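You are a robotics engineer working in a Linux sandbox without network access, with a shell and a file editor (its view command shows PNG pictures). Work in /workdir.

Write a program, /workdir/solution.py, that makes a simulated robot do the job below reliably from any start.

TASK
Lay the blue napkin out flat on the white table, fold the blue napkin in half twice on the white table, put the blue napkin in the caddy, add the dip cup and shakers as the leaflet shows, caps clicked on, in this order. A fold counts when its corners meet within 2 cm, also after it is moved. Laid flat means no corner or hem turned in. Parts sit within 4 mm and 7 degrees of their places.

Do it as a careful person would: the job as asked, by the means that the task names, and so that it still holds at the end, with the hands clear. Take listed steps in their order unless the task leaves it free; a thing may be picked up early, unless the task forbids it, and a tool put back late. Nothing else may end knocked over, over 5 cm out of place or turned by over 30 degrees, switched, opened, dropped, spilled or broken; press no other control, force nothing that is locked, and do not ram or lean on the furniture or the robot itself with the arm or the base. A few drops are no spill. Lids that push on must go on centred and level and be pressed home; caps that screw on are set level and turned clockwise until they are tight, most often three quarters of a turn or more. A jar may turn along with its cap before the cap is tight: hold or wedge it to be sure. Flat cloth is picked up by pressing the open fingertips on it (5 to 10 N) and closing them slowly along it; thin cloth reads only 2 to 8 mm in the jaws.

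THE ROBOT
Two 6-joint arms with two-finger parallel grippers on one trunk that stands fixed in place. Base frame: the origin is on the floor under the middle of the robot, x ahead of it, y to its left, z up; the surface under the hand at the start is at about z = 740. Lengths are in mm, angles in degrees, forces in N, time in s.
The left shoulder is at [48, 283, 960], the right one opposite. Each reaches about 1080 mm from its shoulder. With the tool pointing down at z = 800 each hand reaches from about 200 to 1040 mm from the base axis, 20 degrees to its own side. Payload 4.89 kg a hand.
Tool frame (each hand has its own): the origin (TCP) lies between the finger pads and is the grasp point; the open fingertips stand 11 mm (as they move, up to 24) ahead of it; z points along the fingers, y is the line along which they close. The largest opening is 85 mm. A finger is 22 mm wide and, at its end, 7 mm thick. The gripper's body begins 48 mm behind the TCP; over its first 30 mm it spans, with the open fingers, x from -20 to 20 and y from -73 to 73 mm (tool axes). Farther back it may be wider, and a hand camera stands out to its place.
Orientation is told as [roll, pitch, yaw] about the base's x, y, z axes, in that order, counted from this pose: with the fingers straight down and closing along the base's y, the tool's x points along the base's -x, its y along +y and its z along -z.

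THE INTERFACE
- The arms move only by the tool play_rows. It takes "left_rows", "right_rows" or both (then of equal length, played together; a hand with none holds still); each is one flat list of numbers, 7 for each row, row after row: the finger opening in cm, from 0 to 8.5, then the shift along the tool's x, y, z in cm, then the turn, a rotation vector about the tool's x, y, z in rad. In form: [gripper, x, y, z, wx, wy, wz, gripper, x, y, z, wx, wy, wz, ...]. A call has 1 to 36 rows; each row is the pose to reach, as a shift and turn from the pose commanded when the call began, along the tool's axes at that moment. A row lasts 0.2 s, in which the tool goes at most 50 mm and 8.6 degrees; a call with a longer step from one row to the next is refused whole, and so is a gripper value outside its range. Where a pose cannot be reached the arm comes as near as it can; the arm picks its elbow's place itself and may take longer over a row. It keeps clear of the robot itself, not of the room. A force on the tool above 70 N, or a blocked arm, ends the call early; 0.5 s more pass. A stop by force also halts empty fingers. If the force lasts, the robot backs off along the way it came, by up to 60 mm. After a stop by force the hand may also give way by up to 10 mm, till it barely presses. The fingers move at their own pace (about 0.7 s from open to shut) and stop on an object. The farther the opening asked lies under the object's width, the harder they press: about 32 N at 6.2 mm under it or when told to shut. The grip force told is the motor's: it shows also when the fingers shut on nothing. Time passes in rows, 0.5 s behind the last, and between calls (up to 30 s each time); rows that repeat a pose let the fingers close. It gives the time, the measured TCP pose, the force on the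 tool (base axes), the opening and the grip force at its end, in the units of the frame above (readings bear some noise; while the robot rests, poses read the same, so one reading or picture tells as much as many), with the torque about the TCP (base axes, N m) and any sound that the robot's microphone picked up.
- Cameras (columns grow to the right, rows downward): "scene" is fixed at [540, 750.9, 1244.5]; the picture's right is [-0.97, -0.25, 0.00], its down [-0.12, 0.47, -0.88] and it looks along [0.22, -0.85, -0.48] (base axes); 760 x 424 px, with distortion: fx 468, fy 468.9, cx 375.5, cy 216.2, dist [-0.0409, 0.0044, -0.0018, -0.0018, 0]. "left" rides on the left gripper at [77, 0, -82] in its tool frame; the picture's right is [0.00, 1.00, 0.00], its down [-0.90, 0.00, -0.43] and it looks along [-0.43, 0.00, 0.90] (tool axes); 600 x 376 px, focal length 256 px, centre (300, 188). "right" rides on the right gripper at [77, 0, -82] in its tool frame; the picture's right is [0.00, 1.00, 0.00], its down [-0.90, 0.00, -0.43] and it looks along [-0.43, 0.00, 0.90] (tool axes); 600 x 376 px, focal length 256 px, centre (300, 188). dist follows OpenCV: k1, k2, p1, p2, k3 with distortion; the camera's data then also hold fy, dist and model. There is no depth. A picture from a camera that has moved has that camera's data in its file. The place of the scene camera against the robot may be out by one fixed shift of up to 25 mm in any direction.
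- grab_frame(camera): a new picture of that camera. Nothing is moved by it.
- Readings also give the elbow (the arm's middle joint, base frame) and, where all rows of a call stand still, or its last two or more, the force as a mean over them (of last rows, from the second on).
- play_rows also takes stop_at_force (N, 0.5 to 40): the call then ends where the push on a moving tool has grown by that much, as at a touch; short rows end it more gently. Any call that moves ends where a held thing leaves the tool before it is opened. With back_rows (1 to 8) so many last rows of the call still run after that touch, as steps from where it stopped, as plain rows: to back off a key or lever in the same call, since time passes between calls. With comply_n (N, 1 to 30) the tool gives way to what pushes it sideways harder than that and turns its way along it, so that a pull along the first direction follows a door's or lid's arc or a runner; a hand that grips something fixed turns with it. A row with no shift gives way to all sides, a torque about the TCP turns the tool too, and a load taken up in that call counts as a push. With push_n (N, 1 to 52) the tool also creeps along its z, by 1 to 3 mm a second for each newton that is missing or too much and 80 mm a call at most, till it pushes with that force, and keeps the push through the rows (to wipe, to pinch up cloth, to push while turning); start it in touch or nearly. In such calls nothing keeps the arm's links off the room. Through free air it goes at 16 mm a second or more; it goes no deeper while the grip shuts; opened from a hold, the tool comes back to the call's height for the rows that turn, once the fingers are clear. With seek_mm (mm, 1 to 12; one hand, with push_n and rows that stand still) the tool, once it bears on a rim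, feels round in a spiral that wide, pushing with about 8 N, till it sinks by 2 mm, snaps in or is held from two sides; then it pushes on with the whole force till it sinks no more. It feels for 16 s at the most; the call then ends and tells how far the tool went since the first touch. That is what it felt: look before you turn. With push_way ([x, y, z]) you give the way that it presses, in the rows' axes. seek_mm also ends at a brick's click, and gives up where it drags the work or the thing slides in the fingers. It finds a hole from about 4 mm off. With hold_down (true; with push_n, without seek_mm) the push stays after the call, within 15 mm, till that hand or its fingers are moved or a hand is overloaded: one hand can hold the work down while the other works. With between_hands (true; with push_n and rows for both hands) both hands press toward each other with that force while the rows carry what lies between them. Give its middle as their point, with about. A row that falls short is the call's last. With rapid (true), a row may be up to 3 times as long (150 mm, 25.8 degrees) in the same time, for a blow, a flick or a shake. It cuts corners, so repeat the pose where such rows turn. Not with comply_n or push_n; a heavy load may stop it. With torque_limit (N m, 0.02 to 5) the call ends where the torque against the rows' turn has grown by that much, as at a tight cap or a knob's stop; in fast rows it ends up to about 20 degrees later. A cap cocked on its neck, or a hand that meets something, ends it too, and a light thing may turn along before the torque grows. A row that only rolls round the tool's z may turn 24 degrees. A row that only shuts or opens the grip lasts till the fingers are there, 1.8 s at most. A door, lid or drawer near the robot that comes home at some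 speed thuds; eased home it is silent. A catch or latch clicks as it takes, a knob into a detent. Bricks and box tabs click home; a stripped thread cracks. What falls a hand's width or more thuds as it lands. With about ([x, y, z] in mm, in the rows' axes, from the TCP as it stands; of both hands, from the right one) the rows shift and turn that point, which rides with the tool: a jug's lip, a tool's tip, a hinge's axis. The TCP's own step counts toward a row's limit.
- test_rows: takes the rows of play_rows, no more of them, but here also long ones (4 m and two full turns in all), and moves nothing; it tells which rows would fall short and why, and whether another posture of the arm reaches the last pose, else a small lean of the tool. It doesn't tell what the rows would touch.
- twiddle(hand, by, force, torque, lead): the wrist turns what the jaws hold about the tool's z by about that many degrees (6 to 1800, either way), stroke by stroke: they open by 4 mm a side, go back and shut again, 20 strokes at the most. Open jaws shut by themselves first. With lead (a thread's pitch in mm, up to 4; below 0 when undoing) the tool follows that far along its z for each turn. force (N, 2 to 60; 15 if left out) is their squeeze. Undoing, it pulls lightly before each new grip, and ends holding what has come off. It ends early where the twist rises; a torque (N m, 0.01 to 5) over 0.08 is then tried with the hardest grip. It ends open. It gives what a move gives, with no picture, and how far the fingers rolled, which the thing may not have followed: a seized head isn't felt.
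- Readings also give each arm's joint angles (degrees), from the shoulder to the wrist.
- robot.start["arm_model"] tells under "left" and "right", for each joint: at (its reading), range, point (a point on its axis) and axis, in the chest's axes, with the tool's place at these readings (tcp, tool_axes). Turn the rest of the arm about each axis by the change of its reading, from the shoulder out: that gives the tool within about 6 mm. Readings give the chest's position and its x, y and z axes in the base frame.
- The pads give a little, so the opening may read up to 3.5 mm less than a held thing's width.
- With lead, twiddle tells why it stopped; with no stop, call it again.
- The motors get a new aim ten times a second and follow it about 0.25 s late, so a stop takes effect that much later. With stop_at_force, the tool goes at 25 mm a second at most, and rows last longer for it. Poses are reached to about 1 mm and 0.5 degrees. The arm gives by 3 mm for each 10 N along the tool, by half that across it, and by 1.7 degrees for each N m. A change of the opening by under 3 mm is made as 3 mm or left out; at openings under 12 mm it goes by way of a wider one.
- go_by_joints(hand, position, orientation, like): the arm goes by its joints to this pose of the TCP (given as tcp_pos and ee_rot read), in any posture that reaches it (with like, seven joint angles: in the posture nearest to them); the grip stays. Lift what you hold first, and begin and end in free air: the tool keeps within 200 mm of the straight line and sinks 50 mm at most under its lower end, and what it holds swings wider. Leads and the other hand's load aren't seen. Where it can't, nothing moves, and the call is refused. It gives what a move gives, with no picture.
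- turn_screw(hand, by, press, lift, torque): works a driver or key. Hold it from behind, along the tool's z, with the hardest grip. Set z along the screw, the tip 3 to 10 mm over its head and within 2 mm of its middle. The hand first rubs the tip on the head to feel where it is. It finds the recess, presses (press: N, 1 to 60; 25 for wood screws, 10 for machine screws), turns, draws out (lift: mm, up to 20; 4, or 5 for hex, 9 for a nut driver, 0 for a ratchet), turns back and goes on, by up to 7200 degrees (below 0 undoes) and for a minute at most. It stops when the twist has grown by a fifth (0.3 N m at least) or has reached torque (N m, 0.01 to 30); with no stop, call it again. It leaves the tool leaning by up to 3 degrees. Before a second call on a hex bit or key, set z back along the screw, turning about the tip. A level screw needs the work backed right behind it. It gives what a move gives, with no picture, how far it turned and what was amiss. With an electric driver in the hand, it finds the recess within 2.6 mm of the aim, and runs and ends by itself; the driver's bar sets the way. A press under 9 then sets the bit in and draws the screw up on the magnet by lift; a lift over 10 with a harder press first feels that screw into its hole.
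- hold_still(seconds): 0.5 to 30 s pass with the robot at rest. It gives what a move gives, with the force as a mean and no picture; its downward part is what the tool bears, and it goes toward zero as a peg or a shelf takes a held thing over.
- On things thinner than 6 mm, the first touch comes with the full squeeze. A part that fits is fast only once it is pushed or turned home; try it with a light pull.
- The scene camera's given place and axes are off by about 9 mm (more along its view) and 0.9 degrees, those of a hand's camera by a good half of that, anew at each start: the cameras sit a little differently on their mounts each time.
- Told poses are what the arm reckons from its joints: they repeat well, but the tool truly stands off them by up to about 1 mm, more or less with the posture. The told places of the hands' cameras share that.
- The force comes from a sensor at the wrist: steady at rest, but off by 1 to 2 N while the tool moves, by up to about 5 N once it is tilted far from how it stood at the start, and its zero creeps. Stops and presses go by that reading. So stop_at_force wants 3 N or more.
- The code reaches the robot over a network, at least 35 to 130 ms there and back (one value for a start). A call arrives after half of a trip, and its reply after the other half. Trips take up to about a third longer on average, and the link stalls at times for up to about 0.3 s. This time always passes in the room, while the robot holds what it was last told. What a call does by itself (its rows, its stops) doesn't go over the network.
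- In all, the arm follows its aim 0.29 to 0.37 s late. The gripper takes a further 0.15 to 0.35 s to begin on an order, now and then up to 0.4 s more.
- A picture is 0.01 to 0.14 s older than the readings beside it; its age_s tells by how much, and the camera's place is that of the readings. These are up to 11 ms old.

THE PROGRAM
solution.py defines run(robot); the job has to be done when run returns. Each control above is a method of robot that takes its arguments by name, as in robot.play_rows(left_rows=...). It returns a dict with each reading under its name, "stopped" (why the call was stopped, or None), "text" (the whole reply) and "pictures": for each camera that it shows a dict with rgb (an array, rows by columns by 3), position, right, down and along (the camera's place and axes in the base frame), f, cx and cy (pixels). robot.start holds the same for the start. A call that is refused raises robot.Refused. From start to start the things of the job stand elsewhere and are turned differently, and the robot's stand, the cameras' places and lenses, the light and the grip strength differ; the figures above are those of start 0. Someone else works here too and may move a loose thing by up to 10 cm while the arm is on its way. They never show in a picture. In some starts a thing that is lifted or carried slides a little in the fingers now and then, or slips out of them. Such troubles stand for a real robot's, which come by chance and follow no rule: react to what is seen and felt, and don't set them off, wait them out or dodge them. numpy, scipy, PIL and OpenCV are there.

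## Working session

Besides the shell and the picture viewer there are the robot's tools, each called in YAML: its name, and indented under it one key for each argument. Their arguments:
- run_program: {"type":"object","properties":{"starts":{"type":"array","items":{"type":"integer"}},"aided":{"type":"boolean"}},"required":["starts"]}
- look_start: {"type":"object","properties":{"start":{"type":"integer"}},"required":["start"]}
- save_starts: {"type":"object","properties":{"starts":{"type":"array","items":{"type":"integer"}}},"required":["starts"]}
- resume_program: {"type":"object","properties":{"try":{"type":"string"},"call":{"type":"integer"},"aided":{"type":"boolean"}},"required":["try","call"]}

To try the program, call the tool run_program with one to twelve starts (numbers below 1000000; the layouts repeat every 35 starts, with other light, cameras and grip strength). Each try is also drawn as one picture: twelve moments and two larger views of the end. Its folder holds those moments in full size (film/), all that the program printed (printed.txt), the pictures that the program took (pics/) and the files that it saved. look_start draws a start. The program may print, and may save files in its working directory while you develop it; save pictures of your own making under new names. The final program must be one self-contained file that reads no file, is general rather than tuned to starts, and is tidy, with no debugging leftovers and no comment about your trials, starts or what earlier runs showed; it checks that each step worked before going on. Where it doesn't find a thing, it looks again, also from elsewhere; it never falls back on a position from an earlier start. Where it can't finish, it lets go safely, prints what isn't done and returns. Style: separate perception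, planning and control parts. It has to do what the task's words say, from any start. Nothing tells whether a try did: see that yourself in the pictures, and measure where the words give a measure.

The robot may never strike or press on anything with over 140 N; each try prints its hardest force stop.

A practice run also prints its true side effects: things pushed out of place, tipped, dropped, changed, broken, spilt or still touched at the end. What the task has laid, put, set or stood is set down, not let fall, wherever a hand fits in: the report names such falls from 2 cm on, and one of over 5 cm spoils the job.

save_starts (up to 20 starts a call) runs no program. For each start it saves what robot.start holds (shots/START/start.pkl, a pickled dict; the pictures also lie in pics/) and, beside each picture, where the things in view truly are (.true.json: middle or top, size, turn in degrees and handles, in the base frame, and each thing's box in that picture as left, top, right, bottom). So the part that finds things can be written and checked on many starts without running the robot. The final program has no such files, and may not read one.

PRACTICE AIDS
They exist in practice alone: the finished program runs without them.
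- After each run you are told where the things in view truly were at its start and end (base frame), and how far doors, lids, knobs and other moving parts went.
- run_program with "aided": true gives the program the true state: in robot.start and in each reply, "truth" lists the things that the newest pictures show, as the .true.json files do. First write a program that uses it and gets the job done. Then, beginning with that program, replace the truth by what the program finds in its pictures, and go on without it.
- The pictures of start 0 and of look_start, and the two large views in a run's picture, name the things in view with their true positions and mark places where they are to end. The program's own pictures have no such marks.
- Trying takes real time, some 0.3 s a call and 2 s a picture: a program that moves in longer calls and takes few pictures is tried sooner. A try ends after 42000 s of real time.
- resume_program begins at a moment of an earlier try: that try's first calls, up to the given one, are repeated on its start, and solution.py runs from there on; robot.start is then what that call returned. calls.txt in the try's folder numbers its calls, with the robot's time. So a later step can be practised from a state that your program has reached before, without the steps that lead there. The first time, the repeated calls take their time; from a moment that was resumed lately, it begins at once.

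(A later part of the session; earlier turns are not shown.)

```bash
cd /workdir && sed -n 300,540p src/d_control.py; cat src/e_job.py
```

```text
            return arms.pose("right").z - GRIP_HEIGHT[part.kind] - seat

        touched = arms.go("right", above.raised(seat - rim - 14), stop_at_force=4)
        heard = arms.readings["text"]
        if touched and gap() > 3.5:
            heard += arms.push("right", 10, seek_mm=5)
        if not -4 < gap() < 0.6 * (rim - seat):
            arms.go("right", arms.pose("right").but(z=above.z))
            part.xy = xy
            self.set_down("right", part, plan_relay(self.scene, part, SEATING_YAW), SEATING_YAW)
            raise Setback(f"the {part.kind} did not go in")
        self.let_go("right")
        return heard

    def see_at(self, kind, xy, foot):
        """The exact place of such a part, if it sits at this spot and height."""
        for back in (0, 30):
            above = Pose(xy - back * heading(SEATING_YAW), foot + HEIGHT[kind] + 70, SEATING_YAW)
            seen = pinpoint(self.scene.look("right", above), Part(kind, xy, foot), 8)
            if seen is not None and norm(seen - xy) < 4:
                return seen
        return None

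    def press_cap(self, xy):
        """Press the cap home with the shut fingertips. Returns whether it was heard to snap."""
        above = Pose(xy, CAP_FOOT + HEIGHT[CAP] + FINGERTIP + 14, SEATING_YAW, 0)
        self.arms.go("right", *[above.raised(20)] * 4, above)
        self.arms.go("right", above.raised(-20), stop_at_force=5)
        heard = self.arms.readings["text"] + self.arms.push("right", 52)
        self.arms.go("right", self.arms.pose("right").raised(40))
        return "heard" in heard

    def recover(self):
        """After a setback: set down what a hand still holds, and lift the hands clear."""
        for hand in HANDS:
            here = self.arms.pose(hand)
            if here.opening <= ON_PART < self.arms.width(hand) - 2:
                self.arms.go(hand, here.but(z=TABLE_Z + FINGERTIP), stop_at_force=4)
            if here.z < TRAVEL_Z - 5:
                self.let_go(hand)


class ClothHandling:
    """Pinches, spreads, folds and carries the napkin."""

    def __init__(self, arms, scene):
        self.arms, self.scene = arms, scene
        self.pinched_in_vain = []

    def holds(self, hand):
        return self.arms.opening[hand] == 0 and self.arms.width(hand) > 0.4

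    def pinch(self, pinches, force=7):
        arms = self.arms
        arms.travel({hand: pinch.pose.raised(60) for hand, pinch in pinches.items()})
        arms.move({hand: [pinch.pose.raised(10), pinch.pose] for hand, pinch in pinches.items()})
        sliding = any(norm(vec(*pinch.slide)) for pinch in pinches.values())
        stages = [(0, 0)] * 4 + [(s, 0) for s in (0.25, 0.5, 0.75, 1, 1, 1) if sliding]
        stages += [(1, shut) for shut in np.minimum(np.arange(1, 9) / 6, 1)]
        tracks = {}
        for hand, pinch in pinches.items():
            here = arms.pose(hand)
            # Rows that stand quite still would each wait for the fingers, so they waver a little.
            tracks[hand] = [here.but(xy=here.xy + slid * vec(*pinch.slide) + shut * vec(*pinch.shift)
                                     + 0.02 * (row % 2), opening=pinch.pose.opening * (1 - shut))
                            for row, (slid, shut) in enumerate(stages)]
        arms.play(tracks, push_n=force)
        missed = [hand for hand in pinches if not self.holds(hand)]
        if missed:
            self.pinched_in_vain += [pinches[hand].pose.xy for hand in missed]
            raise Setback(f"the {missed[0]} hand pinched no cloth")
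        arms.move({hand: [arms.pose(hand).raised(12)] for hand in pinches})

    def let_go(self, hands, opening=PINCH_WIDTH):
        self.arms.set_opening(hands, opening)
        self.arms.move({hand: [self.arms.pose(hand).raised(90)] for hand in hands})

    def follow(self, hand, way, yaw=0.0, **options):
        """Carry the cloth through (xy, z) points."""
        self.arms.go(hand, *[Pose(xy, z, yaw, 0) for xy, z in way], **options)

    def sweep(self, way, span, yaws, **options):
        """Carry the cloth through (middle, z) points with the hands `span` apart."""
        self.arms.move({hand: [Pose(xy + SIDE[hand] * span / 2, z, yaws[hand], 0) for xy, z in way]
                        for hand in HANDS}, **options)

    def lift_and_square(self, height, turn_with_cloth=True):
        """Lift with both hands and bring them side by side. Returns their yaws."""
        here = {hand: self.arms.pose(hand) for hand in HANDS}
        middle, span = (here["left"].xy + here["right"].xy) / 2, here["left"].xy - here["right"].xy
        askew = bearing(span) - 90
        yaws = {hand: here[hand].yaw - askew if turn_with_cloth else 0.0 for hand in HANDS}
        goal = self.scene.table.spot(60)
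        ways = {hand: [here[hand].raised(120)] for hand in HANDS}
        for share, hand in itertools.product((0.25, 0.5, 0.75, 1), HANDS):
            xy = (middle + share * (goal - middle)
                  + SIDE[hand] * norm(span) / 2 * heading(90 + askew * (1 - share)))
            z = here[hand].z + 120 + np.sqrt(share) * (height - here[hand].z - 120)
            ways[hand].append(Pose(xy, z, here[hand].yaw + share * (yaws[hand] - here[hand].yaw), 0))
        self.arms.move(ways)
        return yaws

    def draw_on_to_table(self, span, yaws, depth):
        """Let the cloth hang in front of the table, then draw it flat over the table's edge."""
        table = self.scene.table
        way = [(-64, 1070), (-64, 900), (-4, 810), (96, 790), (depth - 15, 775), (depth, 769)]
        self.sweep([(table.spot(x), z) for x, z in way], vec(0, span), yaws, step=38)
        self.let_go(HANDS, 26)

    def pull_taut(self, yaws, most):
        """Move the hands apart until the cloth between them pulls. Returns their distance."""
        left, right = (self.arms.pose(hand) for hand in HANDS)
        if norm(left.xy - right.xy) < most - 6:
            self.sweep([((left.xy + right.xy) / 2, left.z)], vec(0, most), yaws, stop_at_force=3)
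        return norm(self.arms.pose("left").xy - self.arms.pose("right").xy)

    def lay_by_hem(self, pinches):
        self.pinch(pinches)
        yaws = self.lift_and_square(1105)
        span = self.pull_taut(yaws, NAPKIN_SIDE - 2 * HEM_INSET)
        self.draw_on_to_table(span - 2, yaws, NAPKIN_MARGIN + NAPKIN_SIDE - 18)

    def pinch_sharp_tip(self, hand):
        napkin = self.scene.napkin
        merit = 8 * napkin.sharpness() - napkin.outline @ vec(0.3, 0.2 * SIDE[hand])
        pinch = plan_tip_pinch(self.scene, hand, merit, self.pinched_in_vain[-2:])
        if pinch is None:
            return False
        self.pinch({hand: pinch})
        return True

    def heap_in_middle(self, hand):
        """Lift the held cloth off whatever it lies on and lower it in the middle of the table."""
        table, here = self.scene.table, self.arms.pose(hand)
        middle = table.spot(170, -60)
        self.follow(hand, [(here.xy, max(here.z, 950)), ((here.xy + middle) / 2, 1180),
                           (middle, 1180), (middle, 950), (middle + (0, 60), 790)])
        self.let_go([hand])
        self.scene.napkin = None

    def bring_to_middle(self):
        hand = nearer_hand(self.scene.napkin.middle - (0, self.scene.table.work_y - 100))
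        for hand in (hand, OTHER[hand]):
            if self.pinch_sharp_tip(hand):
                return self.heap_in_middle(hand)
        raise GiveUp("the napkin lies out of the hands' reach")

    def drag_out(self):
        """Let the napkin hang from the left hand, then drag it out. Returns where it is held."""
        scene, table = self.scene, self.scene.table
        self.follow("left", [(scene.napkin.middle, 950), (table.spot(216, 100), 1205),
                             (table.spot(156, -200), 1205), (table.spot(156), 990),
                             (table.spot(156, 160), 820), (table.spot(156, 240), 785)])
        views = [scene.look("right", viewing_pose(table.spot(depth, -70), 330, slant))
                 for depth, slant in ((110, 5), (250, 12))]
        scene.napkin = find_napkin(views, scene.napkin_area(table.work_y))
        if not (scene.napkin and self.holds("left")):
            raise Setback("the napkin was lost while it was dragged out")
        return self.arms.pose("left").xy

    def pinch_best(self, hand, merit):
        pinch = plan_tip_pinch(self.scene, hand, merit)
        if pinch is None:
            raise Setback("no corner of the napkin can be got at")
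        self.pinch({hand: pinch})

    def shake_out(self):
        """Drag the napkin out by a corner, take a side corner too, and lay it."""
        arms, scene = self.arms, self.scene
        if not self.pinch_sharp_tip("left"):
            return self.bring_to_middle()
        held = self.drag_out()
        reach = norm(scene.napkin.outline - held)
        if reach.max() < NAPKIN_SIDE - 15:
            # So short a trail isn't held by a corner, but its end, which hung lowest, is one.
            self.let_go(["left"])
            arms.rest("right")
            self.pinch_best("left", reach + 4 * scene.napkin.sharpness())
            held = self.drag_out()
        self.pinch_best("right", side_corner_merit(scene.napkin, held))
        yaws = self.lift_and_square(1090, turn_with_cloth=False)
        self.draw_on_to_table(self.pull_taut(yaws, 450) - 4, yaws, NAPKIN_SIDE - 15)

    def fold_first(self):
        """Lift the napkin by its middle line and lay it over sideways. Returns the crease's side."""
        table = self.scene.table
        pinches, side = plan_first_fold(self.scene)
        self.pinch(pinches)
        here = {hand: self.arms.pose(hand) for hand in HANDS}
        self.arms.move({hand: [here[hand].but(z=945)] for hand in HANDS}, step=30)
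        span = here["left"].xy - here["right"].xy
        depth = NAPKIN_MARGIN + NAPKIN_SIDE / 2
        way = [(-140, 945), (-105, 900), (-20, 810), (30, 785), (60, 772)]
        self.sweep([(table.spot(depth, side * y), z) for y, z in way],
                   vec(np.sign(span[0]) * norm(span), 0), dict.fromkeys(HANDS, 0.0), step=30)
        self.let_go(HANDS)
        return side

    def fold_second(self, crease_side):
        table = self.scene.table
        self.pinch(plan_second_fold(self.scene.napkin, crease_side))
        here = {hand: self.arms.pose(hand) for hand in HANDS}
        self.arms.move({hand: [here[hand].but(z=945)] for hand in HANDS}, step=35)
        way = [(-34, 945), (-44, 850), (-4, 810), (76, 795), (196, 780), (236, 772)]
        self.sweep([(table.spot(x, -20), z) for x, z in way],
                   vec(0, norm(here["left"].xy - here["right"].xy) + 2),
                   {hand: -90.0 * SIDE[hand] for hand in HANDS}, step=35)
        self.let_go(HANDS)

    def lay_in_tray(self, floor):
        """Take the folded napkin by its last crease and draw it over the caddy's near wall."""
        caddy = self.scene.caddy
        self.pinch({"right": plan_scoop(self.scene.napkin, floor)}, force=8)
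        here = self.arms.pose("right")
        lift = [(here.xy - (back, 0), here.z + up) for back, up in ((0, 40), (60, 120), (140, 180))]
        lay = [(caddy.to_base((x, 0)), z) for x, z in
               ((-189, 950), (-199, 860), (-149, 815), (-69, 800), (1, 785), (42, 775))]
        self.follow("right", lift + lay, 90 + caddy.angle, step=30)
        self.let_go(["right"])

    def recover(self):
        """After a setback: put down the cloth that is still held, and lift the hands clear."""
        arms = self.arms
        aloft = [hand for hand in HANDS if self.holds(hand) and arms.pose(hand).z > PINCH_Z + 25]
        for hand in HANDS:
            if hand not in aloft[:1] and arms.pose(hand).opening < OPEN:
                self.let_go([hand])
                arms.rest(hand)
        if aloft:
            self.heap_in_middle(aloft[0])
        arms.rest()


# --------------------------------------------------------------------------------------
# The job
# --------------------------------------------------------------------------------------

ROUNDS = 16


class Job:
    def __init__(self, robot):
        self.arms = Arms(robot)
        self.scene = Scene(self.arms)
        self.cloth = ClothHandling(self.arms, self.scene)
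        self.parts = PartHandling(self.arms, self.scene)
        self.hem_lays = 0
        self.to_do = ["the napkin folded in the caddy"] + [f"the {kind} seated" for kind in WELLS]
        self.to_do += [f"the cap on the {kind}" for kind in (SALT, PEPPER)]

    def persist(self, step, handling, tries):
        """Repeat a step until it reports success, putting things down after each setback."""
        for _ in range(tries):
            try:
                if step():
                    return
            except Setback as setback:
                print(f"trying again: {setback}")
                self.make_safe(handling)
        raise GiveUp(f"{tries} tries were not enough for {self.to_do[0]}")

    @staticmethod
    def make_safe(handling):
        for _ in range(3):
            try:
                return handling.recover()
            except Setback as setback:
                print(f"while letting go: {setback}")

    def clear_work_area(self):
        """Stand aside the parts that the napkin would sweep. True once a look finds none."""
        scene = self.scene
        scene.see_napkin()
        all_found = scene.see_parts(everywhere=False)
        moved = False
        while True:
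            in_the_way = [part for part in scene.parts if scene.table.is_in_the_way(part)]
            free = [part for part in in_the_way if plan_grip_yaw(scene, part) is not None]
            if not free:
                break
            part = max(free, key=lambda p: p.xy[1])
            if not can_pick("left", part.xy):
                self.parts.shift("right", part, plan_relay)
            self.parts.shift("left", part, plan_parking)
            moved = True
        covering = scene.napkin.middle[1] > scene.table.work_y + 100
        if covering and (in_the_way or not all_found) and not moved:
            self.persist(self.uncover_parts, self.cloth, 4)
            return False
        return not moved

    def uncover_parts(self):
        self.scene.see_napkin()
        self.cloth.bring_to_middle()
        return True

    def lay_flat(self):
        """One round of spreading. True if the napkin lies flat and ready for folding."""
        scene = self.scene
        napkin = scene.see_napkin()
        if napkin.is_flat() and napkin.ahead[0] > 0.95:
            pinches, _ = plan_first_fold(scene)
            if all(can_pinch(scene, hand, pinch.pose) for hand, pinch in pinches.items()):
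                return True
        for pinches in plan_hem_pinches(scene)[:6] if self.hem_lays < 4 else ():
            if self.arms.can_reach({hand: pinch.pose for hand, pinch in pinches.items()}):
                self.hem_lays += 1
                self.cloth.lay_by_hem(pinches)
                return False
        self.hem_lays = 0
        self.cloth.shake_out()
        return False

    def fold_and_stow(self):
        scene, cloth, half = self.scene, self.cloth, NAPKIN_SIDE / 2
        self.persist(self.lay_flat, cloth, ROUNDS)
        crease_side = cloth.fold_first()
        if not scene.see_napkin().fills_rectangle(NAPKIN_SIDE, half, 14):
            raise Setback("the first fold's corners do not meet")
        cloth.fold_second(crease_side)
        if not scene.see_napkin(TABLE_Z + 6).fills_rectangle(half, half, 16):
            raise Setback("the second fold's corners do not meet")
        self.arms.rest("left")
        scene.see_caddy()
        cloth.lay_in_tray(TABLE_Z)
        scene.napkin = None
        napkin = find_napkin([scene.look("right", viewing_pose(scene.caddy.to_base(TRAY_MIDDLE), 330, 5))],
                             scene.napkin_area(scene.caddy.middle[1]), TRAY_FLOOR + 6)
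        if not napkin or abs(scene.caddy.to_local(napkin.outline) - TRAY_MIDDLE).max() > TRAY_HALF + 2:
            raise Setback("the napkin is not inside the tray")
        if not napkin.fills_rectangle(half, half, 18):
            raise Setback("the folds have come apart")
        return True

    def loose_part(self, kind):
        """A part of this kind that stands on the table with room to grip it."""
        scene = self.scene
        for look_again in (False, True):
            if look_again:
                scene.see_parts()
            loose = [part for part in scene.parts if part.kind == kind and part not in scene.seated]
            if loose:
                part = min(loose, key=lambda p: (plan_grip_yaw(scene, p) is None, p.xy[1]))
                return part
        raise Setback(f"the {kind} was not found")

    def place(self, kind, goal, rim, seat):
        scene = self.scene
        part = self.loose_part(kind)
        try:
            self.parts.fetch(part)
            heard = self.parts.insert(part, goal, rim, seat)
            part.xy, part.foot = self.parts.see_at(kind, goal, seat), seat
            if part.xy is None:
                raise Setback(f"the {kind} is not seen in its place")
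        except Setback:
            scene.parts.remove(part)
            scene.parts = [p for p in scene.parts if p.kind != kind or p in scene.seated]
            raise
        scene.seated.append(part)
        return heard

    def seat(self, kind):
        self.scene.see_caddy()
        self.place(kind, self.scene.caddy.to_base(WELLS[kind]), CADDY_TOP, WELL_FLOOR)
        return True

    def cap(self, kind):
        self.scene.see_caddy()
        well = self.scene.caddy.to_base(WELLS[kind])
        neck = self.parts.see_at(kind, well, WELL_FLOOR)
        if neck is not None:
            if "snap" in self.place(CAP, neck, WELL_FLOOR + HEIGHT[kind], CAP_FOOT):
                return True
        cap = self.parts.see_at(CAP, well, CAP_FOOT)
        if cap is None:
            raise Setback(f"neither the {kind}'s neck nor a cap on it is seen")
        return self.parts.press_cap(cap)

    def finish(self, step, handling, tries):
        self.persist(step, handling, tries)
        print("done:", self.to_do.pop(0))

    def carry_out(self):
        self.arms.rest()
        self.scene.calibrate()
        self.persist(self.clear_work_area, self.parts, 8)
        self.finish(self.fold_and_stow, self.cloth, 5)
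        self.scene.see_parts()
        for kind in WELLS:
            self.finish(lambda: self.seat(kind), self.parts, 5)
        for kind in (SALT, PEPPER):
            self.finish(lambda: self.cap(kind), self.parts, 5)
        self.arms.rest()


def run(robot):
    job = Job(robot)
    try:
        job.carry_out()
    except (GiveUp, Setback) as reason:
        job.make_safe(job.parts)
        job.make_safe(job.cloth)
        print(f"stopped: {reason}. Not done: {', '.join(job.to_do) or 'withdrawing the hands'}")
```

```bash
cd /workdir && cat dev/build.sh dev/wrap.py dev/v1.py dev/res.sh dev/i1.py dev/off.py dev/sum.py dev/hs.py; ls dev runs | head -150
```

```text
#!/bin/bash
# usage: build.sh [final | extra dev files]
cd /workdir
if [ "$1" == final ]; then cat src/[a-e]_*.py > solution.py; else cat src/[a-e]_*.py dev/wrap.py "$@" > solution.py; fi
python3 -c "import ast;ast.parse(open('solution.py').read())"; wc -l solution.py


# ---- dev logging
import time as _t, traceback as _tb, builtins as _b, os as _os
_T0=_t.time(); _S={'clock':0,'n':0,'truth':{}, 'pic':0}
_f=open('log.txt','a')
np.set_printoptions(precision=1,suppress=True,linewidth=250)
def log(*a):
    _b.print('[%d c%d %ds]'%(_S['clock'],_S['n'],_t.time()-_T0),*a,file=_f); _f.flush()
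def print(*a):
    _b.print(*a); log('>>',*a)
def _nt():
    t=_S['truth'].get('blue napkin')
    if not t: return ''
    K=np.array(t[0]['own_corners']); D=norm(K[:,None]-K[None])
    return 'TRUE open %.2f top %d K %s near %s max %.0f'%(t[0]['lies_open'],t[0]['top_z'],K.astype(int).tolist(),np.sort(D,1)[:,1].round().astype(int).tolist(),D.max())
class _R:
    def __init__(s,r): s.r=r; s.start=r.start; s.Refused=r.Refused
    def __getattr__(s,k):
        f=getattr(s.r,k)
        def g(**kw):
            rep=f(**kw); _S['n']+=1; _S['clock']=rep.get('clock',_S['clock']) or _S['clock']
            T={}
            for t in rep.get('truth') or []:
                if 'centre' in t: T.setdefault(t['name'],[]).append(t)
            _S['truth'].update(T)
            if k=='grab_frame': _S['pic']+=1
            for l in rep['text'].split('\n'):
                if not l.startswith(('left_','right_','chest','clock','left joints','right joints','truth','every row')) and 'hardest press' not in l and 'stops so far' not in l and k!='grab_frame' and 'as much as was asked' not in l and l.strip(): log('   note:',k,l[:200])
            return rep
        return g
def _trace(cls,name,after=None):
    f=getattr(cls,name)
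    def g(self,*a,**k):
        r=f(self,*a,**k)
        log(name,*(after(self,r,*a,**k) if after else ()))
        return r
    setattr(cls,name,g)
def _err(kind,xy):
    T=_S['truth'].get(kind)
    if not T or xy is None: return ''
    t=min(T,key=lambda t:norm(np.array(t['centre'][:2])-xy)); return 'err%s z%d tilt%s'%(xy-t['centre'][:2],t['centre'][2],t['tilt'])
_fn=find_napkin
def find_napkin(views,area,*a):
    n=_fn(views,area,*a)
    if n is not None:
        log('napkin',n.middle,'size',n.size,'ang %.0f'%np.degrees(np.arcsin(n.ahead[1])),'sides',n.sides(),'cover %.3f'%(n.cover),_nt())
        P,W=map(np.array,zip(*(v.from_above(area,*(a or (742,))) for v in views)))
        im=np.take_along_axis(P,W.argmax(0)[None,:,:,None],0)[0].clip(0,255).astype(np.uint8)[:,:,::-1].copy()
        for p in (n.outline[::6]-area.low).astype(int): im[p[0],p[1]]=(0,255,255)
        c=int(np.clip(n.middle[1]-area.low[1]-260,0,im.shape[1]-520))
        cv2.imwrite('nap_%03d.jpg'%_S['n'],im[:440,c:c+520][::-1,::-1])
    return n
_pp=pinpoint
def pinpoint(view,part,within):
    r=_pp(view,part,within); log('pinpoint',part.kind,r,_err(part.kind,r)); return r
_trace(Scene,'calibrate',lambda s,r:(s.caddy,s.table,s.mounts))
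_trace(Scene,'see_caddy',lambda s,r:(s.caddy.middle,round(s.caddy.angle,2)))
_trace(Scene,'see_parts',lambda s,r,**k:(r,s.table.left_end,[(p.kind[:3],*p.xy.astype(int).tolist()) for p in s.parts]))
_trace(ClothHandling,'pinch',lambda s,r,p,**k:[(h,s.arms.pose(h).xy,round(q.pose.yaw),s.arms.width(h)) for h,q in p.items()])
for _n in('lay_by_hem','shake_out','fold_first','fold_second','lay_in_tray','heap_in_middle','recover'): _trace(ClothHandling,_n)
_trace(ClothHandling,'pull_taut',lambda s,r,*a:(round(r),))
_trace(PartHandling,'set_down',lambda s,r,h,p,g,y:(h,p.kind,g,y,_err(p.kind,g)))
_trace(PartHandling,'insert',lambda s,r,p,xy,*a:(p.kind,_err(p.kind,xy)))
_trace(PartHandling,'press_cap',lambda s,r,xy:(r,_err(CAP,xy)))
_run=run
def run(robot):
    _S['key']=int(round(robot.start['left_tcp_pos'][0]*10))
    if 'variant' in globals(): variant(_S['key'])
    try: (globals().get('custom') or _run)(_R(robot))
    except Exception:
        log(_tb.format_exc()); _b.print('EXC')
    log('END',_nt())
def variant(key):
    global HEM_INSET,ROUNDS
    HEM_INSET=(18.,30.,45.)[key%3]; log('variant',HEM_INSET); ROUNDS=8
_p=Job.persist
def _pers(s,step,h,tries): return _p(s,step,h,1 if step==s.fold_and_stow else tries)
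Job.persist=_pers
#!/bin/bash
# usage: res.sh run_folder experiment.py : builds a solution that resumes with that run's calibration
cd /workdir
python3 - "$1" > /tmp/state.py <<'P'
import sys,re
L=open('runs/'+sys.argv[1]+'/log.txt').read().split('\n')
l=[l for l in L if 'calibrate' in l][0].split('calibrate ')[1].replace('np.float64','').replace('array','np.array')
c,rest=l.split(' Table('); t,m=rest.split(' {',1)
le=[l for l in L if 'see_parts' in l][0].split()[5]
print('''
def resumed(robot):
    job=Job(robot); s=job.scene; s.caddy=%s; s.table=Table(%s; s.mounts={%s; s.table.left_end=%s
    for h in HANDS:
        w=robot.start[h+'_grip_width']; job.arms.opening[h]=min(w,OPEN) if robot.start[h+'_finger_force']<5 else (0 if w<20 else ON_PART)
    return job
'''%(c,t,m,le))
P
dev/build.sh /tmp/state.py "${@:2}"
def snap(job,name,hand,pose):
    v=job.scene.look(hand,pose); cv2.imwrite(name+'.jpg',v.rgb.clip(0,255).astype(np.uint8)[:,:,::-1]); log(name,_nt())
def iron(job,hand,spot,out,F,depth=42,width=80):
    arms=job.arms
    pose=Pose(spot-depth*out,PINCH_Z-3,closing_along(out,-20*SIDE[hand]),0)
    arms.travel({hand:pose.raised(60)}); arms.go(hand,pose.raised(10),pose)
    here=arms.pose(hand)
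    op=[0]*4+list(np.linspace(0,width,11)[1:])+[width]*3
    arms.play({hand:[here.but(xy=here.xy+0.02*(i%2),opening=o) for i,o in enumerate(op)]},push_n=F)
    log('ironed',arms.pose(hand).z,arms.readings[hand+'_wrist_force'],arms.width(hand))
    arms.go(hand,arms.pose(hand).raised(60))
def custom(robot):
    job=resumed(robot); s=job.scene
    n=s.see_napkin(); K=n.corners()
    def shots(tag,hand,k):
        snap(job,tag,hand,viewing_pose(k,190,45,-SIDE[hand]*60 if False else 0))
    for hand,k,sg,F in (('left',K[2],1,4),('right',K[1],-1,8)):
        shots(hand+'_0',hand,k)
        spot=n.edge_point(k-sg*18*n.left,n.ahead)
        iron(job,hand,spot+6*n.ahead,n.ahead,F)
        shots(hand+'_1',hand,k)
        iron(job,hand,spot+6*n.ahead-sg*24*n.left,n.ahead,F)
        shots(hand+'_2',hand,k)
        job.arms.rest()
    s.see_napkin()
# offline helpers: load a run's pictures
import pickle,glob,time,json,re,os,sys
exec(''.join(open(f).read() for f in sorted(glob.glob('/workdir/src/[a-e]_*.py'))))
np.set_printoptions(precision=1,suppress=True,linewidth=220)
class S: pass
def grabs(d): return [int(l.split()[0]) for l in open(d+'/calls.txt') if 'grab_frame' in l]
def mounts(d):
    l=[l for l in open(d+'/log.txt') if 'calibrate' in l][0]
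    m={h:np.array(eval(re.search(r"'%s': array\((\[.*?\])"%h,l).group(1))) for h in HANDS}
    c=eval(re.search(r"middle=array\((\[.*?\])",l).group(1))
    return m,Caddy(vec(*c),0),Table(504,c[1]+930,c[1]+358)
def load(d,call,m):
    F=sorted(f for f in glob.glob(d+'/pics/*.png') if '/000_' not in f); f=F[grabs(d).index(call)]
    p=json.load(open(f[:-4]+'.json')); p['rgb']=cv2.imread(f)[:,:,::-1]; h='left' if 'left' in f else 'right'
    return View(h,p,m[h])
def scene_at(d,call,z=742,n=2):
    m,c,t=mounts(d); G=grabs(d); i=G.index(call); V=[load(d,k,m) for k in G[i-n+1:i+1]]
    s=S(); s.table=t; s.caddy=c; s.parts=[]; y=V[0].position[1]; s.views=V
    s.area=Area((496,y-420),(1044,y+420)); s.napkin=find_napkin(V,s.area,z); return s
def picture(s,z=742):
    P,W=map(np.array,zip(*(v.from_above(s.area,z) for v in s.views)))
    return np.take_along_axis(P,W.argmax(0)[None,:,:,None],0)[0].clip(0,255).astype(np.uint8)[:,:,::-1].copy()
def px(s,p): return tuple(int(v) for v in (p-s.area.low)[::-1])
def crop(s,im,text,w=480,h=400):
    c=int(np.clip(s.napkin.middle[1]-s.area.low[1]-w/2,0,im.shape[1]-w)); im=im[:h,c:c+w][::-1,::-1].copy()
    cv2.putText(im,text,(4,20),0,0.7,(0,0,255),2); return im
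def sheet(ims,cols,sc,out='dev/a.jpg'):
    ims=[cv2.resize(i,None,fx=sc,fy=sc,interpolation=cv2.INTER_AREA) for i in ims]
    while len(ims)%cols: ims.append(ims[0]*0)
    cv2.imwrite(out,np.vstack([np.hstack(ims[i:i+cols]) for i in range(0,len(ims),cols)]),[1,88])
def draw_pinch(s,im,pose,col=(0,0,255)):
    c=left_of(heading(pose.yaw)); a=heading(pose.yaw)
    for g in(-1,1): cv2.line(im,px(s,pose.xy+g*c*(pose.opening/2+3)-11*a),px(s,pose.xy+g*c*(pose.opening/2+3)+11*a),col,5)
import sys,glob,re
for d in sorted(glob.glob('runs/%s_*'%sys.argv[1])):
    L=open(d+'/log.txt').read().split('\n'); o=[]
    for a,b in zip(L,L[1:]):
        if 'variant' in a: o.append('v'+a.split('variant')[1].strip())
        if 'leant' in a: o.append('LEANT')
        if '>>' in a: o.append('{'+a.split('>> ')[1][:48].replace('trying again: ','')+'}')
        m=re.search(r'(shake_out|lay_by_hem|fold_first|fold_second|lay_in_tray|heap_in_middle)$',a)
        if m:
            k={'shake_out':'S','lay_by_hem':'H','fold_first':'F1','fold_second':'F2','lay_in_tray':'T','heap_in_middle':'heap'}[m.group(1)]
            c=re.search(r'cover (\S+)',b); t=re.search(r'open (\S+)',b); s=re.search(r'sides \[(.*?)\]',b)
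            o.append('%s@%s'%(k,b.split()[1][1:])+(':%s/%s'%(c.group(1)[1:4],t.group(1)[1:] if t else '') if c else '')+('(%d)'%min(map(float,s.group(1).split())) if c and float(c.group(1))>.88 else ''))
    print(d[9:],' '.join(o),L[-2].split(']')[0])
# sheet of states after the given step: hs.py run step cols scale [starts...]
exec(open('dev/off.py').read())
ims=[]
for d in sorted(glob.glob('runs/%s_*'%sys.argv[1])):
    if sys.argv[5:] and d.split('start')[1] not in sys.argv[5:]: continue
    L=open(d+'/log.txt').read().split('\n')
    for a,b in zip(L,L[1:]):
        if re.search('(%s)$'%sys.argv[2],a) and ' napkin ' in b:
            call=int(b.split()[1][1:]); s=scene_at(d,call); im=picture(s); n=s.napkin
            t=re.search(r'open (\S+)',b)
            ims.append(crop(s,im,'%s c%d %.2f %s'%(d[-3:],call,n.cover,t.group(1) if t else ''),420,390))
sheet(ims,int(sys.argv[3]),float(sys.argv[4]))
dev:
a.jpg
b.jpg
build.sh
cal.py
e1.py
e2.py
e3.py
e4.py
e5.py
e6.py
e7.py
ed.py
f1.py
f10.py
f11.py
f12.py
f2.py
f3.py
f4.py
f5.py
f6.py
f7.py
f8.py
f9.py
fake.py
g1.py
h1.py
hs.py
i1.py
leaf.py
leaf2.py
lib.py
m1.py
m2.py
mont.py
mounts.pkl
off.py
res.sh
sheet.py
sheet_left_0.jpg
sheet_left_1.jpg
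sheet_left_2.jpg
sheet_right_0.jpg
sheet_right_1.jpg
sheet_right_2.jpg
sheet_scene_0.jpg
sheet_scene_1.jpg
sheet_scene_2.jpg
sum.py
t.py
t1.py
t2.py
top.py
v1.py
wrap.py

runs:
002_start1
004_start0
005_start0
006_start10
006_start16
006_start18
006_start22
007_start1
007_start13
007_start14
007_start19
007_start2
007_start24
007_start3
007_start4
007_start5
007_start7
007_start8
007_start9
008_start1
008_start10
008_start13
008_start3
008_start4
008_start8
009_start1
009_start10
009_start13
009_start3
009_start4
009_start8
010_start1
010_start13
010_start17
010_start18
010_start20
010_start22
010_start25
010_start4
011_start18
012_start18
013_start18
014_start18
015_start18
016_start18
017_start18
018_start18
019_start18
020_start18
021_start18
022_start18
023_start1
023_start13
023_start14
023_start19
023_start2
023_start24
023_start3
023_start4
023_start5
023_start7
023_start8
023_start9
024_start18
025_start100
025_start101
025_start103
025_start104
025_start105
025_start109
025_start113
025_start114
026_start100
026_start101
026_start103
026_start104
026_start105
026_start109
026_start113
026_start114
026_start119
027_start100
```

```bash
cd /workdir && python3 dev/sum.py 026 && python3 dev/hs.py 026 'lay_by_hem' 6 0.75 100 101 103 105 109 && cat runs/027_start100/log.txt | cut -c1-260 && nproc
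```

```text
start100 v18.0 S@113:.64/.66 H@129:.95/.96(319) H@145:.98/.99(315) H@160:.96/.95(319) H@175:.97/.97(316) S@199:.65/.66 H@215:.89/.91(299) H@235 {stopped: 8 tries were not enough for the napkin } [511 c235 1208s
start101 v30.0 S@106:.76/.76 H@122:.95/.94(302) H@137:.97/.97(314) H@152:.94/.93(299) H@167:.97/.97(312) S@191:.93/.94(292) H@206:.90/.91(301) H@227 {stopped: 8 tries were not enough for the napkin } [522 c227 1320s
start103 v30.0 S@118:.56/.58 H@134:.89/.90(292) H@150:.95/.96(306) H@165:.88/.89(298) H@181:.96/.96(313) S@205:.73/.75 H@221:.87/.88 H@241 {stopped: 8 tries were not enough for the napkin } [530 c241 1267s
start104 v30.0 heap@120:.16/.18 S@173:.39/.40 H@193:.48/.49 S@218:.30/.32 S@243:.85/.86 H@259:.91/.92(310) H@275:.94/.95(318) H@291:.90/.91(314) H@312 {stopped: 8 tries were not enough for the napkin } [670 c312 1671s
start105 v45.0 S@120:.76/.77 H@135:.95/.95(318) H@151:.97/.97(320) F1@165:.50/.51 F2@179:.23/.25 T@192:.24/.25 {done: the napkin folded in the caddy} {done: the dip cup seated} {the salt shaker is no longer where} {the salt shaker is no longer where} {the salt shaker is no longer where} {the salt shaker is no longer where} {the salt shaker is no longer where} {stopped: 5 tries were not enough for the salt sh} [765 c391 1325s
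start109 v45.0 S@122:.89/.91(266) H@137:.97/.96(323) H@152:.97/.98(303) H@167:.96/.97(317) H@183:.96/.96(315) S@207:.70/.71 H@223:.92/.95(302) H@243 {stopped: 8 tries were not enough for the napkin } [546 c243 1223s
start113 v18.0 S@104:.78/.80 H@120:.96/.97(322) H@135:.96/.98(319) H@150:.96/.97(324) H@165:.96/.97(316) S@189:.55/.58 H@205:.90/.92(304) H@226 {stopped: 8 tries were not enough for the napkin } [526 c226 1258s
start114 v30.0 S@116:.81/.82 H@131:.96/.97(319) H@146:.97/.97(318) {stopped in row 1 (left hand): the } {stopped in row 1 (left hand): the } S@202:.95/.95(315) H@217:.87/.88 H@238 {stopped: 8 tries were not enough for the napkin } [505 c238 1134s
start119 v30.0 {the right hand pinched no cloth} S@133:.49/.50 H@149:.84/.82 H@165:.94/.95(318) H@180:.90/.91(300) H@195:.96/.96(316) S@219:.73/.74 H@240 {stopped: 8 tries were not enough for the napkin } [545 c240 1442s
[265 c4 425s] napkin [681.9  -8.8] size [332.5 332.4] ang -0 sides [318.  329.2 324.  325. ] cover 0.959 TRUE open 0.96 top 754 K [[846, 157, 754], [525, 155, 743], [519, -174, 742], [831, -175, 750]] near [321, 321, 312, 312] max 465
[273 c7 431s] left_0 TRUE open 0.96 top 754 K [[846, 157, 754], [525, 155, 743], [519, -174, 742], [831, -175, 750]] near [321, 321, 312, 312] max 465
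[285 c10 453s] ironed 754.2 [-0.5, 0.1, 5.2] 80.8
[291 c13 459s] left_1 TRUE open 0.96 top 755 K [[852, 158, 745], [526, 155, 743], [519, -174, 742], [831, -173, 750]] near [326, 326, 312, 312] max 470
[301 c16 475s] ironed 754.1 [-1.4, 1.2, 5.4] 81.1
[307 c19 482s] left_2 TRUE open 0.96 top 755 K [[861, 157, 745], [532, 160, 742], [522, -170, 742], [834, -172, 751]] near [329, 329, 312, 312] max 471
[314 c22 487s] right_0 TRUE open 0.96 top 755 K [[861, 157, 745], [532, 160, 742], [522, -170, 742], [834, -172, 751]] near [329, 329, 312, 312] max 471
[327 c25 510s] ironed 753.8 [-0.5, -0.4, 8.6] 80.8
[328 c26 513s]    note: play_rows stopped in row 2 (right hand): the held thing left the tool; the commanded pose is now the measured one
[328 c26 513s] Traceback (most recent call last):
  File "solution.py", line 1598, in run
    try: (globals().get('custom') or _run)(_R(robot))
         ~~~~~~~~~~~~~~~~~~~~~~~~~~~~~~~~~^^^^^^^^^^^
  File "solution.py", line 1628, in custom
    iron(job,hand,spot+6*n.ahead,n.ahead,F)
    ~~~~^^^^^^^^^^^^^^^^^^^^^^^^^^^^^^^^^^^
  File "solution.py", line 1619, in iron
    arms.go(hand,arms.pose(hand).raised(60))
    ~~~~~~~^^^^^^^^^^^^^^^^^^^^^^^^^^^^^^^^^
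  File "solution.py", line 906, in go
    return self.move({hand: way}, **options)
           ~~~~~~~~~^^^^^^^^^^^^^^^^^^^^^^^^
  File "solution.py", line 900, in move
    raise Setback(stopped)
<run_path>.Setback: stopped in row 2 (right hand): the held thing left the tool; the commanded pose is now the measured one

[328 c26 513s] END TRUE open 0.97 top 798 K [[861, 158, 745], [534, 157, 743], [526, -173, 742], [853, -170, 798]] near [327, 327, 330, 332] max 471
2
```

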